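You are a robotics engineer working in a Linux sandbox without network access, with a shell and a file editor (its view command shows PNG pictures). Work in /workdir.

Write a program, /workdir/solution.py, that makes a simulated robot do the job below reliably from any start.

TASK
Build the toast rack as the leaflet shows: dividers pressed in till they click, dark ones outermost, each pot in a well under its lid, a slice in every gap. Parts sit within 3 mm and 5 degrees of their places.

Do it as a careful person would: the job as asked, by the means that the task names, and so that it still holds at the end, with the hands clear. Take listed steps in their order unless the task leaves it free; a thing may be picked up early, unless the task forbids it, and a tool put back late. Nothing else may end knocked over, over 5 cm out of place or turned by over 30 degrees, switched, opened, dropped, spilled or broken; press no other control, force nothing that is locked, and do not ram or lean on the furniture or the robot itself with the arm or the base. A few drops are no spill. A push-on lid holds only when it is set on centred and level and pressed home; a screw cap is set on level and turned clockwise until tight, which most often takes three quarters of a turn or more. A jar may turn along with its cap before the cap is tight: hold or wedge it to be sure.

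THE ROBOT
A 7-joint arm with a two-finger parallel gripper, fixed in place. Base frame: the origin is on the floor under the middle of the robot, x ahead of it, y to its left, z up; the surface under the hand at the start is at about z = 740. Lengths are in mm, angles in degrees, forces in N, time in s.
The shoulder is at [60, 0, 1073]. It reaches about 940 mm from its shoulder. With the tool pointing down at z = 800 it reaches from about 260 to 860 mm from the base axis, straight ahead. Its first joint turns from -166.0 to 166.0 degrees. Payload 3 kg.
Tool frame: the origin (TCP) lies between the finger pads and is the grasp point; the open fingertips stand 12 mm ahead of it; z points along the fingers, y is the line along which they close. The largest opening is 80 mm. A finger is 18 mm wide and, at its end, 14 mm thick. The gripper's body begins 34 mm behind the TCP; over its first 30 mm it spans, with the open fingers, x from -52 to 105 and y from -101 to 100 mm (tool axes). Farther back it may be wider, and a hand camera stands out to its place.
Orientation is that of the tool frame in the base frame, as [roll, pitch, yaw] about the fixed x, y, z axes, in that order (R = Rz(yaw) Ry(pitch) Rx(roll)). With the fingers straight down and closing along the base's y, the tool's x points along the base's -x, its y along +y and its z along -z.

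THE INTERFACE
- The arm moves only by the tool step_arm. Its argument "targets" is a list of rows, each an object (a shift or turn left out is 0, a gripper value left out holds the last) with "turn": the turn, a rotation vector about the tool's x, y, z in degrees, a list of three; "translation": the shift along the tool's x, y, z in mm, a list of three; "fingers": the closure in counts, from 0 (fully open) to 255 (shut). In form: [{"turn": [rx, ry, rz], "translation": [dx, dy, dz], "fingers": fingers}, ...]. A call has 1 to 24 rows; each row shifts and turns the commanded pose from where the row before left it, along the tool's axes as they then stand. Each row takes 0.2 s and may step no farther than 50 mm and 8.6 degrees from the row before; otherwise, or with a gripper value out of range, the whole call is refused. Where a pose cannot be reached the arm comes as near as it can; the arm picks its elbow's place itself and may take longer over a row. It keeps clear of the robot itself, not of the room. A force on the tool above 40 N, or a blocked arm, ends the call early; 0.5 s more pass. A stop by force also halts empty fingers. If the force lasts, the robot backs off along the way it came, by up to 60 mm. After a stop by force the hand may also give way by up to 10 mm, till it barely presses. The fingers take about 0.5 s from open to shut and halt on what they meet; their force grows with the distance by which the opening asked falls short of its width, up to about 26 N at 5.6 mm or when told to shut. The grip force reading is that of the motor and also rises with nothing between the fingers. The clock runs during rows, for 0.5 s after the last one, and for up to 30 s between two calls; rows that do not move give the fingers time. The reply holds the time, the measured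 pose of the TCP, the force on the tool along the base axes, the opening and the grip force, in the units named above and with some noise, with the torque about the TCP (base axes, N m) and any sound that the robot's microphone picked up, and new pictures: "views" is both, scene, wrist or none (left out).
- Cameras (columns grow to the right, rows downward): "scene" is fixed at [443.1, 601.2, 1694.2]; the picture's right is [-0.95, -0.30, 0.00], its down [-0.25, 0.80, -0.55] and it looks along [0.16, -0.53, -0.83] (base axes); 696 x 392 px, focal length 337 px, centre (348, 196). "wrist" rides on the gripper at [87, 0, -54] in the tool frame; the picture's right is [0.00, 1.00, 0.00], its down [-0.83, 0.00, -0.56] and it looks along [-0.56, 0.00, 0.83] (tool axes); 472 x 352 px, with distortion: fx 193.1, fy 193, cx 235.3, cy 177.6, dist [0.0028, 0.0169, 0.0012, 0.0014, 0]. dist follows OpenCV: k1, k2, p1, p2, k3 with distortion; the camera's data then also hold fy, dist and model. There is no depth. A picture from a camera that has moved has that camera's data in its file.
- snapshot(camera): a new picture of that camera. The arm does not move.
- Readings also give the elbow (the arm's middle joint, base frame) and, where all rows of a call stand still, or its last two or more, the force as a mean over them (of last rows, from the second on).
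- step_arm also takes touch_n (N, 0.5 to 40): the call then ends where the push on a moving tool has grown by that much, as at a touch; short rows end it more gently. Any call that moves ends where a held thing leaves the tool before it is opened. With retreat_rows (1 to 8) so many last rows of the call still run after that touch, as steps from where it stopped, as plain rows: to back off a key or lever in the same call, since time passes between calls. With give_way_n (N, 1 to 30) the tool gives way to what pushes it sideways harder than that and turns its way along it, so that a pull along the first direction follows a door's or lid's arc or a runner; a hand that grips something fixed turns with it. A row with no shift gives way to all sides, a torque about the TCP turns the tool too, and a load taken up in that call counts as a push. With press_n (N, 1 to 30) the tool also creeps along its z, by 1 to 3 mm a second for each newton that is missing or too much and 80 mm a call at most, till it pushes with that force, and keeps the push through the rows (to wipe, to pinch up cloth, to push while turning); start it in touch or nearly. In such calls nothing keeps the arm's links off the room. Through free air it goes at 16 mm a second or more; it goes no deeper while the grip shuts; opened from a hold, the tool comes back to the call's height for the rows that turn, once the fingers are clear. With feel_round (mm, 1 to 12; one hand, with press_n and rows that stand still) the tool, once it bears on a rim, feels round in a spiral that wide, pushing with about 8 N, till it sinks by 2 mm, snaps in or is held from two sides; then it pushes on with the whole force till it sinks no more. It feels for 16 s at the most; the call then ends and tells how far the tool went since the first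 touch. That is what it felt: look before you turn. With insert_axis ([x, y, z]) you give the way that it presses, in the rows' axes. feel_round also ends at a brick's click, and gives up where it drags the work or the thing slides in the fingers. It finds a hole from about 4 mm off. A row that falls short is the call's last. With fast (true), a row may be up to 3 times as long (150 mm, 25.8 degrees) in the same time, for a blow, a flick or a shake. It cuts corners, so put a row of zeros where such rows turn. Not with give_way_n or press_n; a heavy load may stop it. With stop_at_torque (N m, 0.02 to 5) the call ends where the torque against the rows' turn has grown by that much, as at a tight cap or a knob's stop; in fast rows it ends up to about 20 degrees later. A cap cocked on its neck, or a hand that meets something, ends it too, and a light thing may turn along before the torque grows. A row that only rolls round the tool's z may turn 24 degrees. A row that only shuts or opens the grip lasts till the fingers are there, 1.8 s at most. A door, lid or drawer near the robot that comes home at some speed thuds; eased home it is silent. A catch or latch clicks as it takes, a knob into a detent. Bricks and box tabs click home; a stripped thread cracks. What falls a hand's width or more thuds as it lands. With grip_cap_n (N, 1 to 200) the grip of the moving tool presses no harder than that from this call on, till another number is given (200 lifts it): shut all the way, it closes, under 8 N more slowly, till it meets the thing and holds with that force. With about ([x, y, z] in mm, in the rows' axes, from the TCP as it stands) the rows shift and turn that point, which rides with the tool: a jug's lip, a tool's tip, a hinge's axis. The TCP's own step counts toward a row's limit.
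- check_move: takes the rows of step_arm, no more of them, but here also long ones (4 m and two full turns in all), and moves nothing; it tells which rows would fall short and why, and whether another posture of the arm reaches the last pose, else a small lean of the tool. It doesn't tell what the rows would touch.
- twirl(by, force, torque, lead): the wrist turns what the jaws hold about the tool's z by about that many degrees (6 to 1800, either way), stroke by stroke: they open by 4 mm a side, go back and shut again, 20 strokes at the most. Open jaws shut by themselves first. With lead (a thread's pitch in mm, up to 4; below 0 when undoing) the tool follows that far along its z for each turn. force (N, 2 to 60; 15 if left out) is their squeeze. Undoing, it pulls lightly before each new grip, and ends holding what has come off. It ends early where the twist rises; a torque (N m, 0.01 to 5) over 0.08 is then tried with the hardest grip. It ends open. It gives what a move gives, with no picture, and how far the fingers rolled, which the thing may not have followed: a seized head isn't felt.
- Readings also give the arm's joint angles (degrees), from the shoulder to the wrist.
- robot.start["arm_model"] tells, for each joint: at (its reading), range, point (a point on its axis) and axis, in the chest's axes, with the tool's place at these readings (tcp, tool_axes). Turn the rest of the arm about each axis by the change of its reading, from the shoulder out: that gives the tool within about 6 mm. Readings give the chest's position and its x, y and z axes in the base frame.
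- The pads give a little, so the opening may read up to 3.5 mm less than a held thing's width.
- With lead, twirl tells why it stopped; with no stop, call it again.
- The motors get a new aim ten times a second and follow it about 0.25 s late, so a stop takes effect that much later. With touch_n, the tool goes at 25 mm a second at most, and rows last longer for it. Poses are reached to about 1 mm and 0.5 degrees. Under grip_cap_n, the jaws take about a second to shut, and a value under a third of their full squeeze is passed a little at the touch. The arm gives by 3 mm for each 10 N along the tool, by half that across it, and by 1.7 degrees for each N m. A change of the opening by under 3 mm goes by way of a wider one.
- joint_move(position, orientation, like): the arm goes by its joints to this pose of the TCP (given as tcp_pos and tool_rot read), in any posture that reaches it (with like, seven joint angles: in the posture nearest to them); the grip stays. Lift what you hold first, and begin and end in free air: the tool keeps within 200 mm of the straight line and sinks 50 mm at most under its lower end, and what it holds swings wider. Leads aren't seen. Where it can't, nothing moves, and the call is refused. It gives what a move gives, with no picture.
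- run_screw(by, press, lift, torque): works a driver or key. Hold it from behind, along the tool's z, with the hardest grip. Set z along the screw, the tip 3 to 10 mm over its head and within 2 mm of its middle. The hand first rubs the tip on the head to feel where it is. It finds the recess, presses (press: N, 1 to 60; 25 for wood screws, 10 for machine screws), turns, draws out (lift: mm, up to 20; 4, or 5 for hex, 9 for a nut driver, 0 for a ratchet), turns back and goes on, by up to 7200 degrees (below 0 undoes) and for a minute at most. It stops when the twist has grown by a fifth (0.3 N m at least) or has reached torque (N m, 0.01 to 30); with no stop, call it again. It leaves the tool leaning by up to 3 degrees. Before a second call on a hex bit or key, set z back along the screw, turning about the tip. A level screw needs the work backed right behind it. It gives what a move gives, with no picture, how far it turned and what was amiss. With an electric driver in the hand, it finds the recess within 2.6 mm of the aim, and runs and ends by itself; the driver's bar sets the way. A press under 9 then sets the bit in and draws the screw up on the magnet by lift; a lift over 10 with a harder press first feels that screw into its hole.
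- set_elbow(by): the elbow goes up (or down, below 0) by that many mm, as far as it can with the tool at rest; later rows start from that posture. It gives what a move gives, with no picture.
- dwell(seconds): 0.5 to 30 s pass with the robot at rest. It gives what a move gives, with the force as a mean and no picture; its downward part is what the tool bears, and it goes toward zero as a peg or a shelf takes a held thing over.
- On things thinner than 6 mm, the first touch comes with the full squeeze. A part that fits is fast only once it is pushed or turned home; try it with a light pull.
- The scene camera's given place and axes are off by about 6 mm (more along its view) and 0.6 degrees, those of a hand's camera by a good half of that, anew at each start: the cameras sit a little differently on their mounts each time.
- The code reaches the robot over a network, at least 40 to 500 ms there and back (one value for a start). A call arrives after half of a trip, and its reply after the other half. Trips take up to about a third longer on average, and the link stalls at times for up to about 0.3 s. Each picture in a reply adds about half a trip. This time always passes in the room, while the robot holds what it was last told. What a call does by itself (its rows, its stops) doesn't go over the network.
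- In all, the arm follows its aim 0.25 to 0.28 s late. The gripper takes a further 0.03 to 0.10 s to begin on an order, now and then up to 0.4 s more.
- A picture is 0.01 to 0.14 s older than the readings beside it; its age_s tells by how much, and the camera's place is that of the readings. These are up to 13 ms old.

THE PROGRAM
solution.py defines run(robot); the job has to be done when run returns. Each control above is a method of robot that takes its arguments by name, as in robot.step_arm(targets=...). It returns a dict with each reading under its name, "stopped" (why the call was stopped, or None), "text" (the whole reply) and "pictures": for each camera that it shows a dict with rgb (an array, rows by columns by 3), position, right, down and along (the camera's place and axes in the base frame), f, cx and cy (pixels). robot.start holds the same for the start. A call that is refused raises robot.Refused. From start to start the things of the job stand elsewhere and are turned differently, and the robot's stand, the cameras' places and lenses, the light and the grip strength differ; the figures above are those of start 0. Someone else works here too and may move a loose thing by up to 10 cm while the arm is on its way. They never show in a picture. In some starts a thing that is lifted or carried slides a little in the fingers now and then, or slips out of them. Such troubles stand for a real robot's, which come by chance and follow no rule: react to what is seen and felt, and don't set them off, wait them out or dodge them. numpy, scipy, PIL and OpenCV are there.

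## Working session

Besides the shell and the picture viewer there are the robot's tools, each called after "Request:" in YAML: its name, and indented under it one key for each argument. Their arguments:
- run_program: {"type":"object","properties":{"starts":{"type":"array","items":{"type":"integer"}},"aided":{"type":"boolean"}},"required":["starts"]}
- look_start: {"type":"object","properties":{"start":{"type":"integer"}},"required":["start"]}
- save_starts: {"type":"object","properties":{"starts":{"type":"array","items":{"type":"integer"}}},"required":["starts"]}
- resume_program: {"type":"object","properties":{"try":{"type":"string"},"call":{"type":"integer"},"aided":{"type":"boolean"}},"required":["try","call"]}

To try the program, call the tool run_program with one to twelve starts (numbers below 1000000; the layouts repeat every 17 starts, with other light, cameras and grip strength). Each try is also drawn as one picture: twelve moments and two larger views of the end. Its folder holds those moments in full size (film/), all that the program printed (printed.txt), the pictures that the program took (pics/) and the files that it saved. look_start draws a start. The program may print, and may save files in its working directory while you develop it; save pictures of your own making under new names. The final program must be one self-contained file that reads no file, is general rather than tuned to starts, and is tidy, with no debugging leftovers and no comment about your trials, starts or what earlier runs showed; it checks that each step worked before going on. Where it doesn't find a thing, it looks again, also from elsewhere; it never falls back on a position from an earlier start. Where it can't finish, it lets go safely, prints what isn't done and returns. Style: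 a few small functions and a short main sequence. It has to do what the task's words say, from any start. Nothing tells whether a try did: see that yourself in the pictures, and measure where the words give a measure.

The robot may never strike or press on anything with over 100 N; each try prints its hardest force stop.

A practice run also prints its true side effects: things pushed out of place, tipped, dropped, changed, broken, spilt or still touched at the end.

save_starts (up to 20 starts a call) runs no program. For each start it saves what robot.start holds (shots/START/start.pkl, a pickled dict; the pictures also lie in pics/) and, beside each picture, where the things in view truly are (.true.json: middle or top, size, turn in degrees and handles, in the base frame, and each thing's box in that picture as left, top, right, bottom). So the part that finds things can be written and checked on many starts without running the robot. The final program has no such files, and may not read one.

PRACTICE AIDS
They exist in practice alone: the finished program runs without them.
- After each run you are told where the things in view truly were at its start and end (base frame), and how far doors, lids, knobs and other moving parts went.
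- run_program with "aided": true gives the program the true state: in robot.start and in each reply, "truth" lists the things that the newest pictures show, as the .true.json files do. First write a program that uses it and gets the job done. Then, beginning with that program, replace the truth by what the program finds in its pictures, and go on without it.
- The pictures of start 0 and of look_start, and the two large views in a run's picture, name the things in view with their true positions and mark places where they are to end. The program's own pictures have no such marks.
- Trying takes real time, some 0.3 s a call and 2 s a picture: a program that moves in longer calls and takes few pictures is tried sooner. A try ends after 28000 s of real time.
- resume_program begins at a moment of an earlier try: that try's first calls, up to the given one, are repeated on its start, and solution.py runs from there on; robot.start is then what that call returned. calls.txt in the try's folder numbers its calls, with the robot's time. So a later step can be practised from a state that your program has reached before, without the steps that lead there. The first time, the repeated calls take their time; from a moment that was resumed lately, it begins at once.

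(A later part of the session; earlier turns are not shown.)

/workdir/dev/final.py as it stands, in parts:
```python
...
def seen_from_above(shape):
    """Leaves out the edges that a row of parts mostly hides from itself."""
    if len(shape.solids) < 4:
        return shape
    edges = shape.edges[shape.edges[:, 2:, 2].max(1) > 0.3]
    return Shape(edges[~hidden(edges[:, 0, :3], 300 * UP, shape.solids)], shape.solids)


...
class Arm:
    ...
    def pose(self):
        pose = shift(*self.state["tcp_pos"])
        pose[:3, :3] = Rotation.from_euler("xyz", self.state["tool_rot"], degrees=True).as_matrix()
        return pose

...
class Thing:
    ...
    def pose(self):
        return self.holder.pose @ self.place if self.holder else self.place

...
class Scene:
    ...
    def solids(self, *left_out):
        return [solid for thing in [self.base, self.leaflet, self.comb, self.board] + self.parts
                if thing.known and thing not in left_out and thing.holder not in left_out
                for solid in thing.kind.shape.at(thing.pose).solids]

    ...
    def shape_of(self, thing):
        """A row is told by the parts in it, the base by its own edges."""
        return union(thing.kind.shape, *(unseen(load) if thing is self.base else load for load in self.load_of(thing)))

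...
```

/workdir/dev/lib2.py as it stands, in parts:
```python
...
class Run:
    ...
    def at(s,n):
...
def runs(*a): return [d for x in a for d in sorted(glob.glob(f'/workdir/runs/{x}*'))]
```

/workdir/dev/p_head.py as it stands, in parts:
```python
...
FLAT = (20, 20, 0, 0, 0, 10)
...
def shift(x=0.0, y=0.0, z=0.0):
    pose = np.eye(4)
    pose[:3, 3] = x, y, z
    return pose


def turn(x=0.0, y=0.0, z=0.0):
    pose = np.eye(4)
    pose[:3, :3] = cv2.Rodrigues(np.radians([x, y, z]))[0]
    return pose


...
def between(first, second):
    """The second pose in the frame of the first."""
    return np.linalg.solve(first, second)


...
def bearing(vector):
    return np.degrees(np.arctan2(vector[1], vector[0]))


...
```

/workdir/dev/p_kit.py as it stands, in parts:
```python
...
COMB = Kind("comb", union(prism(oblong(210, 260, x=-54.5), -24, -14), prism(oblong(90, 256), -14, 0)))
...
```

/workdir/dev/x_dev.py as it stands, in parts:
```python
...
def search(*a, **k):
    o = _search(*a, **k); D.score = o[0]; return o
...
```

```bash
cd /workdir/dev; cat build.sh; cat x_dev.py x_trace.py x_quiet.py; cat lib2.py; cat ev.py; cat ed.py; ls /workdir /workdir/tries 2>/dev/null | head -60
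```

```text
cd /workdir/dev; cat p_head.py p_shape.py p_kit.py p_view.py p_search.py p_arm.py p_scene.py p_look.py p_job.py > final.py
if [ "$1" = final ]; then cp final.py ../solution.py; else (cat final.py x_trace.py; echo "DROPS = ${1:-[]}; SEED = ${2:-0}; ONLY = ${3:-range(17)}"; cat x_dev.py x_quiet.py) > ../solution.py; fi; wc -l final.py

import pickle, time, copy
class D: log = []; ev = []; truth = []; scene = None; drops = {}; forced = None
def P(*a): print('%4.0f' % D.scene.arm.state['clock'], *a, flush=True)
def tname(p): return {'divider': 'end divider' if p.colour == 'dark' else 'rack divider', 'slice': 'toast slice', 'pot': p.colour + ' pot', 'lid': p.colour + ' pot lid', 'base': 'marble base'}.get(p.kind.name)
def err(p, pose=None, views=None):
    pose = p.pose if pose is None else pose; c = carry(pose, p.kind.shape.middle)
    T = [t for n in ([v.n for v in views] if views else [-1]) for t in D.log[n]['truth'] if t['name'] == tname(p)]
    tl = round(np.degrees(np.arccos(np.clip(pose[2, 2], -1, 1))))
    if not T: return f'at {c.round()} tilt {tl}'
    t = min(T, key=lambda t: np.linalg.norm(t['centre'] - c))
    return f"err {(pose[:3, :3].T @ (c - t['centre'])).round(1)} tilt {tl}/{t['tilt']}"
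def event(tag, part, views=()):
    s = D.scene; r, o, st = s.arm.robot, s.overview, s.arm.state; s.arm.robot = s.overview = None; s.arm.state = {k: v for k, v in st.items() if k != 'pictures'}
    def enc(t): return dict(kind=t.kind.name, colour=t.colour, place=t.place, seat=t.seat, holder=None if t.holder is None else 'arm' if t.holder is s.arm else t.holder.kind.name)
    D.ev.append(copy.deepcopy(dict(tag=tag, part=s.parts.index(part) if part in s.parts else part.kind.name, views=[v.n for v in views], things=[enc(t) for t in [s.base, s.leaflet, s.comb, s.board] + s.parts], mount=s.mount, white=s.white, table=s.table, heading=s.heading, arm={k: v for k, v in vars(s.arm).items()})))
    s.arm.robot, s.overview, s.arm.state = r, o, st
    return len(D.ev) - 1
def wrapf(name, after):
    f = globals()[name]
    def g(scene, part, *a, **k):
        views = next((x for x in a if isinstance(x, list)), [x for x in a if isinstance(x, View)])
        n = event(name, part, views); t = time.process_time(); o = f(scene, part, *a, **k)
        P(f'#{n}', name, part, after(scene, part, o, views, *a), '%.0fs' % (time.process_time() - t) if time.process_time() - t > 2 else ''); return o
    globals()[name] = g
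def rp(p): return f"{p[:3, 3].round()} lean {np.degrees(np.arccos(-p[2, 2].clip(-1, 1))):.0f} post {np.round(D.scene.arm.posture(p))}"
wrapf('judge', lambda s, p, o, v, pose, *a: f'{o[0]:.2f} moved {(carry(between(pose, o[1]), p.kind.shape.middle) - p.kind.shape.middle).round(1)} {err(p, o[1], v)}')
wrapf('spot', lambda s, p, o, v, *a: f'{o[0]:.2f} {err(p, o[1], v)}')
wrapf('examine', lambda s, p, o, v, *a: f'{o:.2f} {err(p, None, v)} {p.middle.round()} views {[x.n for x in v]}')
wrapf('find_holder', lambda s, p, o, v, *a: f'{D.score:.2f} {p.pose[:3, 3].round()} {bearing(p.pose[:3, 0]):.1f}')
wrapf('plan', lambda s, p, o, v: o and f'w {o[0].width} at {o[0].pose[:3, 3]} pick {rp(o[1])} place {rp(o[2] @ o[0].pose)} up {o[2][2, :3].round(1)}')
wrapf('check_hold', lambda s, p, o, v, *a: f"{err(p)} slid {(p.place - D.ev[-1]['things'][4 + s.parts.index(p)]['place'])[:3, 3].round(1)} w {s.arm.opening}")
wrapf('enter', lambda s, p, o, v, seat: f'{o} {between(s.base.pose @ seat, p.pose)[:3, 3].round(1)}')
wrapf('insert', lambda s, p, o, v, seat: f'{o} {between(s.base.pose @ seat, p.pose)[:3, 3].round(1)} clicks {s.arm.clicks}')
wrapf('drag', lambda s, p, o, v: p.middle.round())
_search, _picture, _press, _low, _bring, _init = search, Scene.picture, press, low_way, bring, Scene.__init__
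def search(*a, **k):
    o = _search(*a, **k); D.score = o[0]; return o
def press(scene, *a):
    _press(scene, *a); P('press', scene.arm.pose[:3, 3], scene.arm.push, scene.arm.clicks)
def picture(s):
    v = _picture(s); v.n = len(D.log) - 1; return v
def init(s, arm): D.scene = s; _init(s, arm)
Scene.picture, Scene.__init__ = picture, init
def bring(scene, part, goal):
    i = scene.parts.index(part)
    if i in D.drops:
        arm = scene.arm; g = shift(z=part.kind.depth + 18) @ goal @ np.linalg.inv(part.place)
        w = [arm.aim, *low_way(scene, g), g]; w = [p for a, b in zip(w, w[1:]) for p in arm.path(a, b, 42)]
        k = max(1, int(len(w) * D.drops.pop(i))); wd = arm.held_width; arm.held_width = 0
        arm.move(*w[:max(0, k - 6)]); D.forced = round(255 * (1 - min(80, wd + 9) / 80)); arm.move(*w[max(0, k - 6):k + 2])
        arm.set_fingers(0); P('FORCED DROP', part, k, len(w), arm.pose[:3, 3].round(), arm.opening)
        if arm.opening > 3: arm.set_fingers(wd + 9)
        raise Trouble('forced')
    return _bring(scene, part, goal)
class Dev(Traced):
    def snapshot(s, camera):
        o = Traced.__getattr__(s, 'snapshot')(camera=camera); a = D.scene.arm
        D.log.append(dict(tag=str(len(D.log)), cam=camera, tool=a.pose, truth=o.get('truth', []), opening=a.opening, clock=a.state['clock'], position=o['pictures'][camera]['position'])); return o
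    def step_arm(s, targets, **k):
        if D.forced is not None: targets[max(0, len(targets) - 3)]['fingers'] = D.forced; D.forced = None
        return Traced.__getattr__(s, 'step_arm')(targets=targets, **k)
_install = install
def install(scene, part):
    if scene.parts.index(part) in ONLY: _install(scene, part)
_job = run
def run(robot):
    rng = np.random.default_rng(int(robot.start['pictures']['scene']['rgb'].sum()) + SEED)
    D.drops = {int(i): rng.uniform(.1, 1) for group, n in DROPS for i in rng.choice(group, n, replace=False)}
    try: _job(Dev(robot))
    finally:
        pickle.dump(D.log, open('log.pkl', 'wb')); pickle.dump(D.ev, open('ev.pkl', 'wb'))

STD={'clock','tcp_pos','tool_rot','wrist_force','wrist_torque','gripper_width','grasp_force','joint angles','elbow','chest position','chest axes','mean force',"joints allow a turn about the tool's z of"}
class Traced:
    def __init__(s, robot):
        s.r = robot; s.start = robot.start; s.Refused = robot.Refused; s.f = open('trace.txt', 'w'); s.n = 0
    def __getattr__(s, name):
        def call(**kw):
            o = getattr(s.r, name)(**kw); s.n += 1
            t = kw.pop('targets', [])
            if 'tcp_pos' in o:
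                print(s.n, o['clock'], len(t), [r['fingers'] for r in t if 'fingers' in r] or '', kw or '', o['tcp_pos'], o['tool_rot'], 'F', o.get('mean force', o['wrist_force']), 'T', o['wrist_torque'], 'w', o['gripper_width'], o['grasp_force'], [l[:70] for l in o['text'].split('\n') if l.split(':')[0] not in STD] or '', 'J', o['joint angles'], file=s.f, flush=True)
            else: print(s.n, name, kw, file=s.f, flush=True)
            return o
        return call

_run = run
def run(robot):
    import sys, traceback
    sys.stdout = open('out.txt', 'w')
    try: _run(robot)
    except Exception: print(traceback.format_exc())
    sys.stdout.flush(); sys.stdout = sys.__stdout__
import tools, pickle, glob, time, os, sys
from tools import runlog, load, montage, label
for f in ('p_head','p_shape','p_kit','p_view','p_search','p_arm','p_scene','p_look','p_job'):
    exec(compile(open(f'/workdir/dev/{f}.py').read(),f+'.py','exec'))
cv2.setNumThreads(1); np.set_printoptions(suppress=True,linewidth=200)
def draw(v,shapes,solids=[],s=2,crop=None):
    im=cv2.resize(np.uint8((v.rgb*(0.6+0.4*v.clear[...,None])*1.2).clip(0,255)),None,fx=s,fy=s,interpolation=cv2.INTER_CUBIC)
    for sh,c in zip(shapes,[(0,255,255),(255,0,255),(0,255,0),(255,255,0),(80,80,255)]*9):
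        for p in v.pixels(visible_edges(sh,v,solids)[:,0,:3]): cv2.circle(im,tuple(np.int32(((p+.5)*s-.5)*16)),12,c,-1,cv2.LINE_AA,4)
    if crop:
        c=(v.pixels(shapes[0].points.mean(0))+.5)*s; im=cv2.getRectSubPix(im,(crop,crop) if np.isscalar(crop) else crop,(float(round(c[0])),float(round(c[1]))))
    return im
def tilt(P): return np.degrees(np.arccos(np.clip(P[2,2],-1,1)))
class Run:
    def __init__(s,name):
        s.d=name if name[0]=='/' else sorted(glob.glob(f'/workdir/runs/{name}*'))[0]; s.name=os.path.basename(s.d); s.L=runlog(s.d); s.E=pickle.load(open(s.d+'/ev.pkl','rb'))
    def view(s,n,sc):
        l=s.L[n]; v=View(load(l['file']),l['tool'],l['opening'],sc.mount,sc.white); v.n=n; return v
    def at(s,n):
        e=s.E[n]; sc=Scene.__new__(Scene); a=sc.arm=Arm.__new__(Arm); vars(a).update(e['arm'])
        for k in('mount','white','table','heading'): setattr(sc,k,e[k])
        K={k.name:k for k in(BASE,COMB,BOARD,LEAFLET,DIVIDER,SLICE,POT,LID)}
        T=[Thing(K[t['kind']],t['colour'],t['place'],None,t['seat']) for t in e['things']]; sc.base,sc.leaflet,sc.comb,sc.board=T[:4]
        for t,x in zip(T,e['things']): t.holder=x['holder'] and getattr(sc,x['holder'])
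        sc.dividers,sc.pots,sc.lids,sc.slices=T[4:11],T[11:13],T[13:15],T[15:]
        p=getattr(sc,e['part']) if isinstance(e['part'],str) else sc.parts[e['part']]
        return sc,p,[s.view(i,sc) for i in e['views']]
    def true(s,p,V,c=None):
        name={'divider': 'end divider' if p.colour == 'dark' else 'rack divider', 'slice': 'toast slice', 'pot': p.colour + ' pot', 'lid': p.colour + ' pot lid', 'base': 'marble base'}[p.kind.name]
        T=[t for v in V for t in s.L[v.n]['truth'] if t['name']==name]
        return min(T,key=lambda t:np.linalg.norm(t['centre']-(p.middle if c is None else c))) if T else None
def runs(*a): return [d for x in a for d in sorted(glob.glob(f'/workdir/runs/{x}*'))]
import sys,glob,pickle,re,os,numpy as np
def tidy(s): return re.sub(r'\.(?=[ \]])','',re.sub(r'  +',' ',s)).replace('[ ','[').replace(' ]',']').rstrip()
def final(d):
    L=pickle.load(open(d+'/log.pkl','rb')); 
    if not any(l['truth'] for l in L): return ''
    seen={}
    for l in L:
        b=[t for t in l['truth'] if t['name']=='marble base']
        if not b: continue
        b=b[0]; P={t['name']:np.array(t['centre']) for t in l['truth']}; a=np.radians(b['yaw']); u=np.array([np.cos(a),np.sin(a),0]); v=np.array([-u[1],u[0],0])
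        for t in l['truth']:
            c=np.subtract(t['centre'],b['centre']); x,y=c@v,c@u
            if abs(x)>30 or abs(y)>170 or t is b: continue
            n=t['name']; y0=(np.floor(y/36)+.5)*36 if 'toast' in n else round(y/36)*36 if 'div' in n else 151*np.sign(y); z0=818 if 'toast' in n else 791 if 'div' in n else 807 if 'lid' in n else 776
            if abs(t['centre'][2]-z0)<14: seen[n,y0]=(x,y-y0,t['centre'][2]-z0,abs(t['tilt']-90*('toast' in n)),abs((t['yaw']-b['yaw']+45)%90-45)*('pot' not in n))
    o=''
    for k in('div','pot$','lid','toast'):
        E=np.array([e for (n,_),e in seen.items() if re.search(k,n)])
        o+=f" {k[:3]} {len(E)}"+(f" {np.linalg.norm(E[:,:3],axis=1).max():.1f}mm {E[:,3:].max():.0f}d" if len(E) else '')
    if len(E): o+=' x'+str(E[:,0].round(1))+' y'+str(E[:,1].round(1))
    return tidy(o)
for d in sorted(x for a in sys.argv[1].split(',') for x in glob.glob(f'/workdir/runs/{a}*')):
    T=open(d+'/out.txt').read().splitlines(); print('==',os.path.basename(d),T[-1][:60],final(d))
    for l in T[:-1]:
        m=re.search(r'#\d+ (\w+) (\w+) (\w+) (\S+)',l); show=True
        if m:
            f,v=m[1],m[4]
            if f=='judge': show=False if v=='0.00' or m[3]=='base' else float(v)<.22 and ' err' in l and max(abs(float(x)) for x in re.search(r'err \[(.*?)\]',l)[1].split())<15
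            if f=='spot': show=False
            if f=='examine': show=float(v)<.78 or not re.search(r'tilt 0(/0)? ',l) or m[3] in('divider','slice') or v=='1.00'
            if f=='find_holder': show=float(v)<.33 or int(l.split()[0])>100
            if f=='plan': show=l.count('lean 0 ')<2 or 'up [0. 0. 1.]' not in l.replace('-0.','0.').replace('  ',' ').replace('[ ','[')
            if f=='check_hold': show='slid [0. 0. 0.]' not in l
            if f in('enter','insert'): show=v!='True'
        if show and len(sys.argv)<3 or not m: print('  ',tidy(l)[:170])
def sub(f,*pairs):
    s=open('/workdir/dev/'+f).read()
    for a,b in zip(pairs[::2],pairs[1::2]):
        assert s.count(a)==1,(f,s.count(a),a[:70]); s=s.replace(a,b)
    open('/workdir/dev/'+f,'w').write(s)
def redef(f,text):
    import re
    s=open('/workdir/dev/'+f).read()
    for t in re.split(r'\n\n\n(?=def )',text.strip('\n')):
        name=re.match(r'def (\w+)',t)[1]; m=re.search(rf'^def {name}\(.*?(?=\n\n\n|\n*\Z)',s,re.S|re.M); assert m,name
        s=s[:m.start()]+t+s[m.end():]
    open('/workdir/dev/'+f,'w').write(s)
/workdir:
dev
pics
runs
shots
solution.py
start0
```

```bash
cd /workdir/dev; ls /workdir/runs; cat par.sh; cat > u1.py <<'E'
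from lib2 import *
for d in runs('013','014'):
    r=Run(d)
    n=next(i for i,e in enumerate(r.E) if e['tag']=='spot')
    sc,p,V=r.at(n)
    close=V[-3:]; sw=V[:-3]
    shape=sc.shape_of(sc.comb); sol=sc.solids(sc.comb)
    out=[]
    for flip in (0,180):
        for nm,sh,vs in (('above close',seen_from_above(shape),close),('full close',shape,close),('above all',seen_from_above(shape),V),('board all',COMB.shape,V)):
            t=time.time()
            G=sc.comb.pose@np.array([shift(x)@turn(z=flip) for x in (-12,-8,-4,0,4,8,12)])
            s,P=search(sh,'divider',G,vs,sol,FLAT)
            out.append((nm,flip,round(s,2),between(sc.comb.pose,P)[:2,3].round(1)))
    print(r.name,sc.comb.pose[:3,3].round(),round(bearing(sc.comb.pose[:3,0])),len(V)); 
    for o in sorted(out,key=lambda o:o[0]): print('   ',o)
E
python3 u1.py
```

```text
002_start0
003_start0
004_start0
005_start0
006_start6
007_start1
007_start10
007_start11
007_start12
007_start16
007_start2
007_start3
007_start4
007_start5
007_start6
007_start7
007_start9
008_start10
008_start11
008_start13
008_start14
008_start15
008_start16
008_start17
008_start2
008_start4
008_start5
008_start6
008_start8
009_start2
010_start10
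010_start11
010_start13
010_start14
010_start15
010_start16
010_start17
010_start4
010_start5
010_start6
010_start8
011_start6
012_start6
013_start2
014_start3
014_start4
014_start5
014_start6
export OMP_NUM_THREADS=1 OPENBLAS_NUM_THREADS=1; rm -f /tmp/i0 /tmp/i1; python3 $1 0 > /tmp/o0 2>&1 & python3 $1 1 > /tmp/o1 2>&1; wait; cat /tmp/o0 /tmp/o1
[ -f /tmp/i0 ] && python3 -c "
from tools import *
montage(pickle.load(open('/tmp/i0','rb'))+pickle.load(open('/tmp/i1','rb')),'../pics/b.png',${2:-6},${3:-.8})"; true
013_start2 [664. 320. 764.] 0 8
    ('above all', 0, np.float64(0.48), array([ 0.1, -0.2]))
    ('above all', 180, np.float64(0.3), array([-5.2, -0.2]))
    ('above close', 0, np.float64(0.54), array([ 0.1, -0. ]))
    ('above close', 180, np.float64(0.31), array([-5., -0.]))
    ('board all', 0, np.float64(0.14), array([ 0.4, -0.6]))
    ('board all', 180, np.float64(0.04), array([5.2, 8.4]))
    ('full close', 0, np.float64(0.32), array([-0.,  0.]))
    ('full close', 180, np.float64(0.17), array([-0.1,  0.1]))
014_start3 [666. 171. 764.] 0 8
    ('above all', 0, np.float64(0.45), array([ 0.1, -0.1]))
    ('above all', 180, np.float64(0.29), array([-4.7, -0.1]))
    ('above close', 0, np.float64(0.5), array([ 0.1, -0. ]))
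    ('above close', 180, np.float64(0.29), array([-4.4, -0. ]))
    ('board all', 0, np.float64(0.11), array([1.3, 0.4]))
    ('board all', 180, np.float64(0.05), array([ 4.8, -0.3]))
    ('full close', 0, np.float64(0.29), array([-0., -0.]))
    ('full close', 180, np.float64(0.18), array([-0.1,  0. ]))
014_start4 [760. 169. 764.] -180 8
    ('above all', 0, np.float64(0.38), array([0.1, 0.2]))
    ('above all', 180, np.float64(0.44), array([-6. ,  0.3]))
    ('above close', 0, np.float64(0.37), array([-0.4,  0.1]))
    ('above close', 180, np.float64(0.48), array([-6. ,  0.1]))
    ('board all', 0, np.float64(0.03), array([-10.8,  -6.3]))
    ('board all', 180, np.float64(0.05), array([-1.9,  0. ]))
    ('full close', 0, np.float64(0.17), array([-5.9,  0. ]))
    ('full close', 180, np.float64(0.27), array([-6.,  0.]))
014_start5 [715. 319. 764.] 0 8
    ('above all', 0, np.float64(0.45), array([-0. , -0.2]))
    ('above all', 180, np.float64(0.34), array([-5.8, -0.1]))
    ('above close', 0, np.float64(0.49), array([ 0. , -0.1]))
    ('above close', 180, np.float64(0.32), array([-5.8, -0.1]))
    ('board all', 0, np.float64(0.07), array([ 3.5, -1.5]))
    ('board all', 180, np.float64(0.02), array([ 5.4, 10.6]))
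    ('full close', 0, np.float64(0.26), array([-0.,  0.]))
    ('full close', 180, np.float64(0.12), array([-0.,  0.]))
014_start6 [765. 269. 764.] 0 8
    ('above all', 0, np.float64(0.48), array([ 0.2, -0.2]))
    ('above all', 180, np.float64(0.38), array([-6.6, -0.2]))
    ('above close', 0, np.float64(0.53), array([ 0.1, -0.1]))
    ('above close', 180, np.float64(0.39), array([-6.6, -0.1]))
    ('board all', 0, np.float64(0.18), array([ 0.2, -1.1]))
    ('board all', 180, np.float64(0.08), array([ 1.2, -0.1]))
    ('full close', 0, np.float64(0.27), array([0., 0.]))
    ('full close', 180, np.float64(0.19), array([0.1, 0. ]))
```

```bash
cd /workdir/dev; python3 ev.py 014 | sed 's/ post \[[^]]*\]//g; s/ views.*//' | cut -c1-150
```

```text
== 014_start3 Not in place: toast slice, toast slice, toast slice, toast s  div 5 1.1mm 1d pot 2 1.8mm 0d lid 2 2.0mm 0d toa 0
    270 FORCED DROP light divider 15 24 [528 -18 845] 0.0
   light divider: forced
    285 #41 examine light divider 1.02 err [-0 -0.2 -0.8] tilt 101/100 [511 20 753]
    285 #44 plan light divider w 73.5 at [-6 13 24.75] pick [505 20 766] lean 21 place [299 -475 788] lean 70 up [-1 0 0]
    337 #46 examine light divider 0.43 err [-2.2 0.5 2.8] tilt 22/90 [298 -463 785]
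    358 #50 examine light divider 0.17 err [181.8 -156.9 -41.3] tilt 20/0 [507 93 783]
    411 #54 examine light divider 0.30 err [425.3 -107.7 -281] tilt 71/90 [741 -738 755]
    440 #58 examine light divider 0.31 err [-410.3 82.7 -310.8] tilt 72/90 [741 -738 755]
    501 #62 examine light divider 0.59 err [-0.5 -0.6 0.1] tilt 90/90 [299 -464 782]
    501 #65 plan light divider w 11.5 at [0 0 50] pick [274 -464 782] lean 70 place [513 -135 816] lean 20 up [0 0 1]
    593 FORCED DROP light divider 3 24 [577 278 844] 0.0
   light divider: forced
    608 #75 examine light divider 0.64 err [0.2 0.4 0.8] tilt 11/12 [658 278 798]
    631 #79 examine light divider 0.59 err [0.4 0.5 0.6] tilt 12/12 [659 279 797]
    686 #83 examine light divider 0.28 err [177.3 -189.5 -557.1] tilt 69/0 [740 -736 757]
    718 #87 examine light divider 0.57 err [0.5 0.4 0.4] tilt 12/12 [659 278 797]
    718 #90 plan light divider w 11.5 at [0 0 50] pick [663 278 823] lean 11 place [537 -109 816] lean 0 up [0 0 1]
   dark divider: it slipped out of the fingers
    831 #108 examine dark divider 0.60 err [0.5 0.7 1.2] tilt 1/0 [666 207 790]
    853 #112 examine dark divider 0.44 err [358.3 -230.4 -12.2] tilt 0/0 [306 433 777]
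    918 #116 examine dark divider 0.59 err [0.4 1.1 0.3] tilt 0/0 [666 207 789]
    952 #120 examine dark divider 0.26 err [675.8 -431.5 134.1] tilt 21/0 [215 -470 773]
    952 #123 plan dark divider w 11.5 at [0 0 50] pick [667 207 815] lean 1 place [562 -84 816] lean 0 up [0 0 1]
   1035 FORCED DROP jam pot 1 18 [467 223 816] 0.0
   jam pot: forced
   1070 #141 check_hold jam pot err [0.6 0.4 0.9] tilt 1/0 slid [2.3 0 -1.6] w 47.4
   1076 #140 insert jam pot False [0.3 0.9 10.2] clicks 7
   1096 #145 examine jam pot 1.16 err [4.1 0.2 2.2] tilt 8/12 [585 -55 782]
   1096 #148 plan jam pot w 48 at [0 0 45] pick [585 -52 803] lean 8 place [591 -52 797] lean 0 up [0 0 1]
   1111 #150 check_hold jam pot err [1.7 -0.5 2] tilt 7/13 slid [-5.1 -0.1 0.3] w 46.1
   1125 #149 insert jam pot False [2.7 0.4 8.1] clicks 7
   1146 #154 examine jam pot 1.00 err [-1.2 -0.8 0] tilt 0/0 [591 -52 776]
   1246 #174 check_hold jam lid err [0.1 0.7 1.5] tilt 1/0 slid [0.8 0.3 3.3] w 14.8
   1299 FORCED DROP honey lid 10 27 [600 -175 812] 0.0
   honey lid: forced
   1316 #188 plan honey lid w 15.5 at [0 0 27.5] pick [645 -119 768] lean 10 place [382 -270 820] lean 10 up [0 0 1]
== 014_start4 Not in place: toast slice, toast slice, toast slice, toast s  div 5 0.9mm 0d pot 2 1.6mm 0d lid 2 2.8mm 0d toa 0
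    130 FORCED DROP light divider 13 18 [537 -168 849] 0.0
   light divider: forced
    147 #14 examine light divider 0.70 err [-181.3 100.6 -139.8] tilt 36/0 [598 -88 784]
    168 #18 examine light divider 0.71 err [-182.2 100.3 -140.1] tilt 36/0 [597 -88 785]
    168 #21 plan light divider w 11.5 at [0 0 50] pick [602 -74 805] lean 36 place [519 -185 816] lean 0 up [0 0 1]
    225 FORCED DROP light divider 18 19 [554 -185 846] 0.1
   light divider: forced
    244 #31 examine light divider 1.00 err [-0.4 0.6 -1.2] tilt 0/0 [555 -185 791]
    261 press [553.6 -178.7 840.2] 1.2 2
    278 #37 check_hold light divider err [1.3 0 -0.3] tilt 0/0 slid [-3.7 0 0] w 11.1
    318 #45 check_hold light divider err [3.6 0.7 0] tilt 0/1 slid [-2.1 0 0] w 11.4
   dark divider: it is not where it was
    418 #60 find_holder divider comb 0.30 [766 169 764] 179.7 5s
    440 #63 check_hold dark divider err [383.8 -290.3 29.3] tilt 0/0 slid [-2.4 0 0] w 11.4
    482 #71 check_hold dark divider err [-2.5 0.1 -0.4] tilt 0/0 slid [-2.3 0 0] w 11.5
    532 #76 examine jam pot 0.93 err [0.6 -4.4 -1.5] tilt 12/0 [629 213 774]
    532 #79 plan jam pot w 48 at [0 0 45] pick [626 209 794] lean 12 place [741 -181 797] lean 0 up [0 0 1]
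    559 #81 insert jam pot False [1.2 0.2 10.7] clicks 7
    574 #86 examine jam pot 0.62 err [-1.2 -3.2 -0.6] tilt 15/19 [746 -182 781]
    589 #90 examine jam pot 0.70 err [-0.2 -0.9 -0.4] tilt 18/19 [744 -181 781]
    589 #93 plan jam pot w 48 at [0 0 45] pick [750 -181 801] lean 18 place [741 -181 797] lean 0 up [0 0 1]
    605 #96 check_hold jam pot err [-0.7 -0.1 2.8] tilt 1/1 slid [1 -0.2 -2.5] w 47.6
    647 FORCED DROP honey pot 13 14 [439 -187 830] 0.0
   honey pot: forced
    701 #120 plan jam lid w 15.5 at [0 0 27.5] pick [836 334 768] lean 20 place [741 -181 820] lean 20 up [0 0 1]
    729 FORCED DROP jam lid 26 29 [740 -180 867] 0.0
   jam lid: forced
    742 #123 examine jam lid 0.81 err [1.2 0.8 -1.6] tilt 34/35 [765 -142 785]
    742 #126 plan jam lid w 15.5 at [0 0 27.5] pick [768 -135 797] lean 34 place [741 -181 820] lean 0 up [0 0 1]
    759 #128 check_hold jam lid err [1.7 0.9 0.8] tilt 0/16 slid [-1.4 -0.1 1.9] w 15.1
    769 #127 insert jam lid False [-0.3 0.5 5.8] clicks 7
    784 #132 examine jam lid 1.00 err [-2 2.2 -0.2] tilt 0/0 [741 -181 807]
== 014_start5 Not in place: toast slice, toast slice, toast slice, toast s  div 5 1.1mm 0d pot 2 2.7mm 0d lid 2 3.5mm 0d toa 0
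    124 #11 examine honey lid 0.65 err [314.4 -439.5 -81.8] tilt 170/0 [687 509 781]
    138 #15 examine honey lid 0.64 err [416.8 348.7 46.4] tilt 170/0 [687 508 780]
    179 #19 examine honey lid 0.55 err [104 -535.9 -7.8] tilt 159/0 [687 509 779]
    222 FORCED DROP light divider 11 18 [617 -7 847] 0.0
   light divider: forced
    235 #33 examine light divider 1.04 err [0 -0.4 0.9] tilt 90/90 [642 23 772]
    235 #36 plan light divider w 73.5 at [-6 10.2 24.75] pick [636 23 782] lean 30 place [449 225 776] lean 60 up [1 0 0]
    286 #38 examine light divider 0.45 err [-0.5 2.2 -1] tilt 90/90 [442 223 782]
    307 #42 examine light divider 0.12 err [-3.9 -33.2 94.6] tilt 90/0 [621 402 756]
    360 #46 examine light divider 0.48 err [-0.3 -0.4 4.2] tilt 23/90 [439 225 786]
    395 #50 examine light divider 0.42 err [7.7 -0.1 -5.2] tilt 0/90 [438 231 777]
    455 #54 examine light divider 0.57 err [-0.5 0.3 -0.8] tilt 90/90 [440 222 782]
    455 #57 plan light divider w 11.5 at [0 0 50] pick [435 247 781] lean 70 place [591 -76 816] lean 20 up [0 0 1]
    520 FORCED DROP light divider 19 23 [594 -43 858] 0.2
   light divider: forced
    532 #67 examine light divider 0.60 err [-0.1 -0.6 0.6] tilt 29/29 [599 14 797]
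    553 #71 examine light divider 0.22 err [126.3 -66.6 7.8] tilt 15/0 [655 263 799]
    602 #75 examine light divider 0.75 err [0 -0.4 0.5] tilt 29/29 [599 14 797]
    602 #78 plan light divider w 11.5 at [0 0 50] pick [602 3 819] lean 17 place [594 -41 816] lean 0 up [0 0 1]
   dark divider: it slipped out of the fingers
    743 #112 examine dark divider 0.99 err [0.4 0.6 1] tilt 93/90 [715 316 771]
    743 #115 plan dark divider w 73.5 at [-6 13 24.75] pick [709 316 784] lean 30 place [434 -378 788] lean 60 up [-1 0 0]
    790 #117 examine dark divider 0.68 err [0.5 1 -0.4] tilt 90/90 [431 -366 782]
    809 #121 examine dark divider 0.14 err [98.6 36.4 -193.9] tilt 90/90 [246 -482 746]
    809 #124 plan dark divider w 11.5 at [0 0 50] pick [407 -374 781] lean 70 place [603 67 816] lean 20 up [0 0 1]
    907 #142 examine honey pot 0.59 err [-0.2 -0 0] tilt 0/0 [687 510 764]
    921 #146 examine honey pot 0.80 err [-0.5 -0.7 0.5] tilt 1/0 [687 509 764]
    921 #149 plan honey pot w 48 at [0 0 45] pick [687 509 785] lean 11 place [582 -192 797] lean 10 up [0 0 1]
    940 FORCED DROP honey pot 6 45 [608 420 815] 0.2
   honey pot: forced
    953 #152 examine honey pot 1.28 err [0.2 -0.5 -0.2] tilt 90/90 [633 520 764]
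    953 #155 plan honey pot w 48 at [20 0 24] pick [628 520 783] lean 15 place [416 -483 783] lean 0 up [1 0 0]
    980 #156 check_hold honey pot err [-1.3 1.6 -0.3] tilt 90/90 slid [-1.3 -0.1 1.6] w 47.8
   1002 #157 examine honey pot 1.24 err [-0.7 0.4 -0.3] tilt 90/90 [418 -484 763]
   1002 #160 plan honey pot w 48 at [0 0 45] pick [424 -464 763] lean 30 place [411 -384 785] lean 60 up [0 0 1]
   1066 #167 check_hold honey pot err [2.9 0.4 -1.2] tilt 1/0 slid [-2.8 0.1 1.2] w 47.3
   1072 #166 insert honey pot False [0.6 -0.1 8.7] clicks 7
   1087 #171 examine honey pot 0.72 err [-0.2 0.4 -0.2] tilt 12/12 [583 -193 780]
   1102 #175 examine honey pot 0.82 err [-0.1 -0.4 0.4] tilt 11/12 [583 -193 780]
   1102 #178 plan honey pot w 48 at [0 0 45] pick [586 -196 801] lean 11 place [582 -193 797] lean 0 up [0 0 1]
   1148 #185 examine jam lid 1.01 err [-0.1 1.2 -0.4] tilt 23/23 [542 348 759]
   1148 #188 plan jam lid w 15.5 at [0 0 27.5] pick [537 348 772] lean 23 place [607 108 820] lean 0 up [0 0 1]
   1168 FORCED DROP jam lid 14 15 [605 108 844] 0.3
   jam lid: forced
   1183 #191 examine jam lid 1.00 err [0.9 -1.8 -0.2] tilt 0/0 [607 108 807]
   1195 #194 examine honey lid -0.12 err [23.5 22.1 -598.6] tilt 96/0 [693 442 786]
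   1210 #198 examine honey lid -0.10 err [156.2 213.5 -106.6] tilt 64/0 [907 37 803]
== 014_start6 Not in place: honey pot, honey lid, toast slice, toast slice  div 5 0.7mm 0d pot 1 1.1mm 0d lid 0 toa 0
    58 #1 find_holder toast board 0.32 [636 -424 752] 172.9 4s
    186 FORCED DROP light divider 16 18 [514 -26 844] 0.4
   light divider: forced
    200 #24 judge light divider 0.01 moved [-5 -0 -5.6] err [6.7 -8.7 8.9] tilt 7/83
    200 #22 examine light divider 0.79 err [1 -3.2 -0.6] tilt 90/83 [520 -14 772]
    200 #25 plan light divider None
    217 press [520 -13.2 790.3] 0.5 1
    220 #26 drag light divider [548 14 772] 3s
    236 #27 examine light divider 1.03 err [0.8 -0.2 0] tilt 90/90 [541 6 772]
    236 #30 plan light divider w 73.5 at [-6 10.2 24.75] pick [540 12 782] lean 59 place [385 -495 788] lean 30 up [-1 0 0]
    291 #32 examine light divider 0.54 err [0.2 -0.6 0.1] tilt 22/90 [393 -498 782]
    315 #36 examine light divider 0.61 err [-0 -1.2 2.3] tilt 66/90 [393 -500 783]
    373 #40 examine light divider 0.91 err [0.5 -0.7 -0.4] tilt 90/90 [393 -499 782]
    373 #43 plan light divider w 11.5 at [0 0 50] pick [399 -474 782] lean 70 place [515 -26 816] lean 20 up [0 0 1]
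    501 #66 plan light divider w 11.5 at [0 0 50] pick [766 377 814] lean 10 place [619 2 816] lean 10 up [0 0 1]
    583 press [444 -39.7 840.7] 0.4 6
    600 FORCED DROP dark divider 10 17 [748 260 842] 0.1
   dark divider: forced
    614 #85 examine dark divider 0.66 err [1.3 0.1 -10.4] tilt 179/0 [768 305 799]
    636 #89 examine dark divider 0.42 err [7.4 -227.7 272.8] tilt 90/0 [491 530 782]
    690 #93 examine dark divider 0.48 err [-1 -0.9 -11.2] tilt 177/0 [768 304 800]
    690 #96 plan dark divider w 11.5 at [0 0 8] pick [768 305 816] lean 29 place [422 390 782] lean 60 up [-1 0 0]
    752 #98 examine dark divider 0.74 err [0.5 -1 -0.4] tilt 90/90 [423 364 782]
    752 #101 plan dark divider w 11.5 at [0 0 50] pick [423 389 781] lean 70 place [653 11 816] lean 20 up [0 0 1]
    823 #108 examine jam pot 1.02 err [-1.1 -0.2 -0.5] tilt 17/21 [589 289 769]
    823 #111 plan jam pot w 48 at [0 0 45] pick [583 289 789] lean 17 place [695 22 797] lean 0 up [0 0 1]
    845 FORCED DROP jam pot 11 18 [679 83 886] 0.0
   jam pot: forced
    904 #127 plan honey pot None
   honey pot: the hand cannot get at it
    923 #132 plan honey pot None
   honey pot: the hand cannot get at it
    940 #137 plan honey pot None
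   honey pot: the hand cannot get at it
    959 #142 plan honey pot None
   honey pot: the hand cannot get at it
    978 #147 plan honey pot None
   honey pot: the hand cannot get at it
    996 #152 plan honey pot None
   honey pot: the hand cannot get at it
   1014 #157 plan honey pot None
   honey pot: the hand cannot get at it
   1031 #162 plan honey pot None
   honey pot: the hand cannot get at it
   1048 #167 plan honey pot None
   honey pot: the hand cannot get at it
   1066 #172 plan honey pot None
   honey pot: the hand cannot get at it
   1084 #177 plan honey pot None
   honey pot: the hand cannot get at it
   1101 #182 plan honey pot None
   honey pot: the hand cannot get at it
   1117 #187 plan honey pot None
   honey pot: the hand cannot get at it
   1134 #192 plan honey pot None
   honey pot: the hand cannot get at it
   1152 #197 plan jam lid w 15.5 at [0 0 27.5] pick [865 160 768] lean 12 place [695 23 820] lean 0 up [0 0 1]
   1173 #200 check_hold jam lid err [-170.5 -136 75] tilt 0/0 slid [-1.5 0 2.3] w 16.8
   1205 #208 plan honey lid w 15.5 at [0 0 27.5] pick [575 153 768] lean 10 place [403 -56 820] lean 10 up [0 0 1]
   1226 FORCED DROP honey lid 16 19 [404 -56 866] 0.0
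   honey lid: forced
   1242 #211 examine honey lid 0.76 err [-1 0.4 -1.3] tilt 66/66 [390 18 765]
   1242 #214 plan honey lid w 15.5 at [0 0 27.5] pick [387 30 771] lean 56 place [403 -56 820] lean 10 up [0 0 1]
   1313 #221 examine honey lid 0.68 err [2.2 -0 0.1] tilt 4/0 [404 -57 766]
   1330 #225 examine honey lid 0.85 err [1.1 0.4 5] tilt 178/0 [403 -57 761]
   1330 #228 plan honey lid None
   honey lid: the hand cannot get at it
   1350 #230 examine honey lid 0.89 err [0.4 -1.1 6.4] tilt 178/0 [403 -57 760]
   1350 #233 plan honey lid None
   honey lid: the hand cannot get at it
   1370 #235 examine honey lid 0.84 err [-0.5 1.1 5.4] tilt 178/0 [403 -57 761]
   1370 #238 plan honey lid None
   honey lid: the hand cannot get at it
   1388 #240 examine honey lid 0.70 err [-0.5 0.6 10.2] tilt 171/0 [402 -55 756]
   1405 #244 examine honey lid 0.98 err [-2 -1.3 7.5] tilt 170/0 [403 -57 758]
   1405 #247 plan honey lid None
   honey lid: the hand cannot get at it
   1428 #249 examine honey lid 0.88 err [-0.7 0.1 6] tilt 175/0 [403 -57 760]
   1428 #252 plan honey lid None
   honey lid: the hand cannot get at it
   1448 #254 examine honey lid 0.78 err [0.5 -0.3 8.4] tilt 172/0 [401 -56 758]
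   1448 #257 plan honey lid None
   honey lid: the hand cannot get at it
   1467 #259 examine honey lid 0.85 err [-0.1 0.8 5.5] tilt 178/0 [403 -57 761]
   1467 #262 plan honey lid None
   honey lid: the hand cannot get at it
   1487 #264 examine honey lid 0.66 err [0 0.7 0.1] tilt 5/0 [403 -56 766]
   1505 #268 examine honey lid 0.60 err [0.8 -1.1 11.3] tilt 167/0 [402 -55 755]
   1551 #272 examine honey lid 0.83 err [0.7 1.3 8.2] tilt 173/0 [403 -58 758]
   1551 #275 plan honey lid None
   honey lid: the hand cannot get at it
   1571 #277 examine honey lid 0.85 err [0.5 -1.1 7.4] tilt 175/0 [403 -57 759]
   1571 #280 plan honey lid None
   honey lid: the hand cannot get at it
   1591 #282 examine honey lid 0.82 err [-0 -1.6 7.3] tilt 175/0 [403 -58 759]
   1591 #285 plan honey lid None
   honey lid: the hand cannot get at it
   1610 #287 examine honey lid 0.81 err [-0.3 -0.7 9.6] tilt 174/0 [402 -56 756]
   1610 #290 plan honey lid None
   honey lid: the hand cannot get at it
   1630 #292 examine honey lid 0.88 err [-0.1 2 6.8] tilt 170/0 [403 -56 759]
   1630 #295 plan honey lid None
   honey lid: the hand cannot get at it
```

```bash
cd /workdir/runs; t() { awk -v a=$2 -v b=$3 '$2>=a && $2<=b' $1/trace.txt | sed 's/ J \[.*//' | cut -c1-190; echo; }; t 014_start3 1058 1078; t 014_start5 1064 1073; t 014_start4 550 560;  grep -E "pot" 013_start2/out.txt | grep -E "check_hold|enter|insert|examine" | cut -c1-140; for s in 3 4 5 6; do grep -E "pot" 014_start$s/out.txt | grep -E "check_hold|insert" | cut -c1-120; done
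```

```text
410 1059.2 12   [461.1, 246.9, 820.4] [-179.8, -0.4, -149.6] F [0.2, -0.2, 0.2] T [0.0, -0.04, 0.0] w 67.9 0.0 
411 1060.3 1   [462.4, 247.3, 820.5] [180.0, 0.1, -149.9] F [0.8, 0.7, -0.6] T [-0.01, 0.01, 0.0] w 67.9 0.0 
412 1062.8 8  {'touch_n': 4} [462.1, 245.4, 785.6] [180.0, 0.1, -149.9] F [-0.3, 0.3, -0.2] T [0.0, 0.0, 0.01] w 67.9 0.1 
413 1065.1 3 [255] {'grip_cap_n': 25} [462.0, 245.4, 785.8] [180.0, 0.1, -149.9] F [0.28, 0.1, 0.22] T [0.02, -0.01, -0.02] w 47.4 23.8 
414 1069.9 19   [590.7, -52.1, 830.1] [179.9, 0.1, -148.6] F [-0.02, -0.39, -0.9] T [0.01, -0.06, -0.07] w 47.4 23.8 
416 1071.7 2   [591.9, -51.9, 814.3] [180.0, 0.6, -148.6] F [-0.2, 0.4, 0.4] T [0.02, -0.01, 0.01] w 47.4 24.3 
417 1074.4 9  {'touch_n': 12} [592.2, -52.3, 806.8] [180.0, 0.6, -148.6] F [-0.25, 0.14, -0.66] T [0.01, -0.02, -0.02] w 47.4 23.5 
418 1075.7 18  {'touch_n': 2.5} [592.0, -52.3, 806.4] [180.0, 0.6, -148.6] F [-0.3, -0.4, 0.3] T [0.01, -0.01, -0.02] w 47.4 24.0 ['stopped in row 2: the force on the tool changed by as much
419 1077.3 3 [38]  [592.0, -52.3, 806.4] [180.0, 0.6, -148.6] F [-0.22, 0.04, -0.11] T [-0.04, -0.04, 0.01] w 68.5 0.1 

472 1066.1 18   [581.3, -189.4, 830.1] [179.7, -0.2, 100.4] F [0.5, 0.08, -0.6] T [0.04, -0.03, 0.0] w 47.3 22.4 ['stops so far: 1, the hardest at 40 N']
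474 1067.2 2   [581.0, -188.7, 816.2] [179.8, -1.4, 100.4] F [0.1, 0.4, -0.4] T [0.01, -0.01, 0.01] w 47.3 22.3 ['stops so far: 1, the hardest at 40 N']
475 1068.0 1   [580.6, -189.7, 815.8] [179.8, -1.4, 100.4] F [0.0, -0.1, -0.5] T [0.01, 0.02, -0.03] w 47.3 22.1 ['stops so far: 1, the hardest at 40 N']
476 1068.7 1   [581.1, -190.8, 815.7] [-179.8, -1.7, 100.4] F [0.0, -0.4, -0.3] T [-0.01, -0.02, 0.0] w 47.3 22.2 ['stops so far: 1, the hardest at 40 N']
477 1071.1 9  {'touch_n': 12} [581.4, -190.7, 808.2] [-179.8, -1.7, 100.4] F [0.1, -0.32, -0.39] T [-0.02, -0.01, -0.01] w 47.3 21.8 ['stops so far: 1, the hardest at 40 N']
478 1072.3 18  {'touch_n': 2.5} [581.4, -191.1, 807.0] [-179.8, -1.7, 100.4] F [0.3, 0.5, -1.6] T [-0.03, -0.04, 0.04] w 47.3 22.2 ['stops so far: 1, the hardest at 40 N', 'stopped in row 3:

291 552.8 24   [739.9, -181.0, 828.4] [-179.8, 0.0, 165.8] F [0.17, -0.13, -0.76] T [0.01, 0.02, 0.01] w 47.6 20.1 
293 554.0 2   [740.0, -180.9, 814.0] [-179.9, 0.0, 165.8] F [0.7, 0.3, 0.1] T [0.0, -0.02, 0.01] w 47.6 20.9 
294 554.9 1   [740.9, -180.3, 813.8] [-179.8, 0.0, 165.8] F [-0.5, 0.0, -1.8] T [0.01, 0.03, 0.01] w 47.6 20.5 
295 557.3 9  {'touch_n': 12} [741.7, -181.0, 807.8] [-179.9, 0.1, 165.8] F [1.1, -0.68, 2.11] T [-0.03, -0.01, 0.02] w 47.5 20.7 
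296 558.6 18  {'touch_n': 2.5} [742.4, -180.9, 807.4] [-179.9, 0.0, 165.8] F [0.5, 0.5, 1.2] T [-0.03, 0.04, 0.03] w 47.5 20.5 ['stopped in row 4: the force on the tool changed by as much as

 337 #67 examine jam pot 0.91 err [-0.1 -0.7  0. ] tilt 0/0 [619. 500. 764.] views [37, 38, 39] 
 356 #73 check_hold jam pot err [0.7 0.3 0.1] tilt 0/0 slid [0. 0. 0.] w 47.0 
 362 #75 enter jam pot True [ 0.2 -0.8  8.5] 
 365 #72 insert jam pot True [ 0.4 -0.4  0.4] clicks 7 
 387 #78 examine honey pot 1.17 err [-1.4  0.1  0. ] tilt 0/0 [478. 236. 764.] views [43, 44, 45] 
 411 #84 check_hold honey pot err [-1.3 -0.1 -0.4] tilt 0/0 slid [0. 0. 0.] w 47.7 
 418 #86 enter honey pot True [-0.3  0.6  9.4] 
 422 #83 insert honey pot True [-0.4 -0.2  0.2] clicks 7 
1070 #141 check_hold jam pot err [0.6 0.4 0.9] tilt 1/0 slid [ 2.3  0.  -1.6] w 47.4 
1076 #140 insert jam pot False [ 0.3  0.9 10.2] clicks 7 
1111 #150 check_hold jam pot err [ 1.7 -0.5  2. ] tilt 7/13 slid [-5.1 -0.1  0.3] w 46.1 
1125 #149 insert jam pot False [2.7 0.4 8.1] clicks 7 
1185 #163 check_hold honey pot err [ 0.6  0.4 -0.2] tilt 0/0 slid [0. 0. 0.] w 46.4 
1198 #162 insert honey pot True [ 0.2 -0.2  0. ] clicks 7 
 553 #82 check_hold jam pot err [ 3.8  0.9 -0.3] tilt 0/10 slid [0. 0. 0.] w 47.6 
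 559 #81 insert jam pot False [ 1.2  0.2 10.7] clicks 7 
 605 #96 check_hold jam pot err [-0.7 -0.1  2.8] tilt 1/1 slid [ 1.  -0.2 -2.5] w 47.6 
 610 #95 insert jam pot True [-1.4  0.2  3.1] clicks 7 
 677 #112 check_hold honey pot err [ 0.3  0.1 -0.2] tilt 0/0 slid [0. 0. 0.] w 47.0 
 684 #111 insert honey pot True [-0.2  0.3  0.1] clicks 7 
 886 #137 check_hold jam pot err [-0.1 -0.1  0.4] tilt 0/0 slid [0. 0. 0.] w 46.2 
 892 #136 insert jam pot True [0.  0.1 0.5] clicks 7 
 980 #156 check_hold honey pot err [-1.3  1.6 -0.3] tilt 90/90 slid [-1.3 -0.1  1.6] w 47.8 
1028 #161 check_hold honey pot err [-0.3 -0.5  0. ] tilt 0/2 slid [0. 0. 0.] w 46.3 
1066 #167 check_hold honey pot err [ 2.9  0.4 -1.2] tilt 1/0 slid [-2.8  0.1  1.2] w 47.3 
1072 #166 insert honey pot False [ 0.6 -0.1  8.7] clicks 7 
1118 #180 check_hold honey pot err [0.9 0.5 0.9] tilt 0/1 slid [0. 0. 0.] w 47.3 
1128 #179 insert honey pot True [0.5 0.5 0.9] clicks 7 
 877 #119 check_hold jam pot err [-0.3  0.5 -0.3] tilt 0/1 slid [0. 0. 0.] w 47.0 
 887 #118 insert jam pot True [0.5 0.7 0.3] clicks 7 
```

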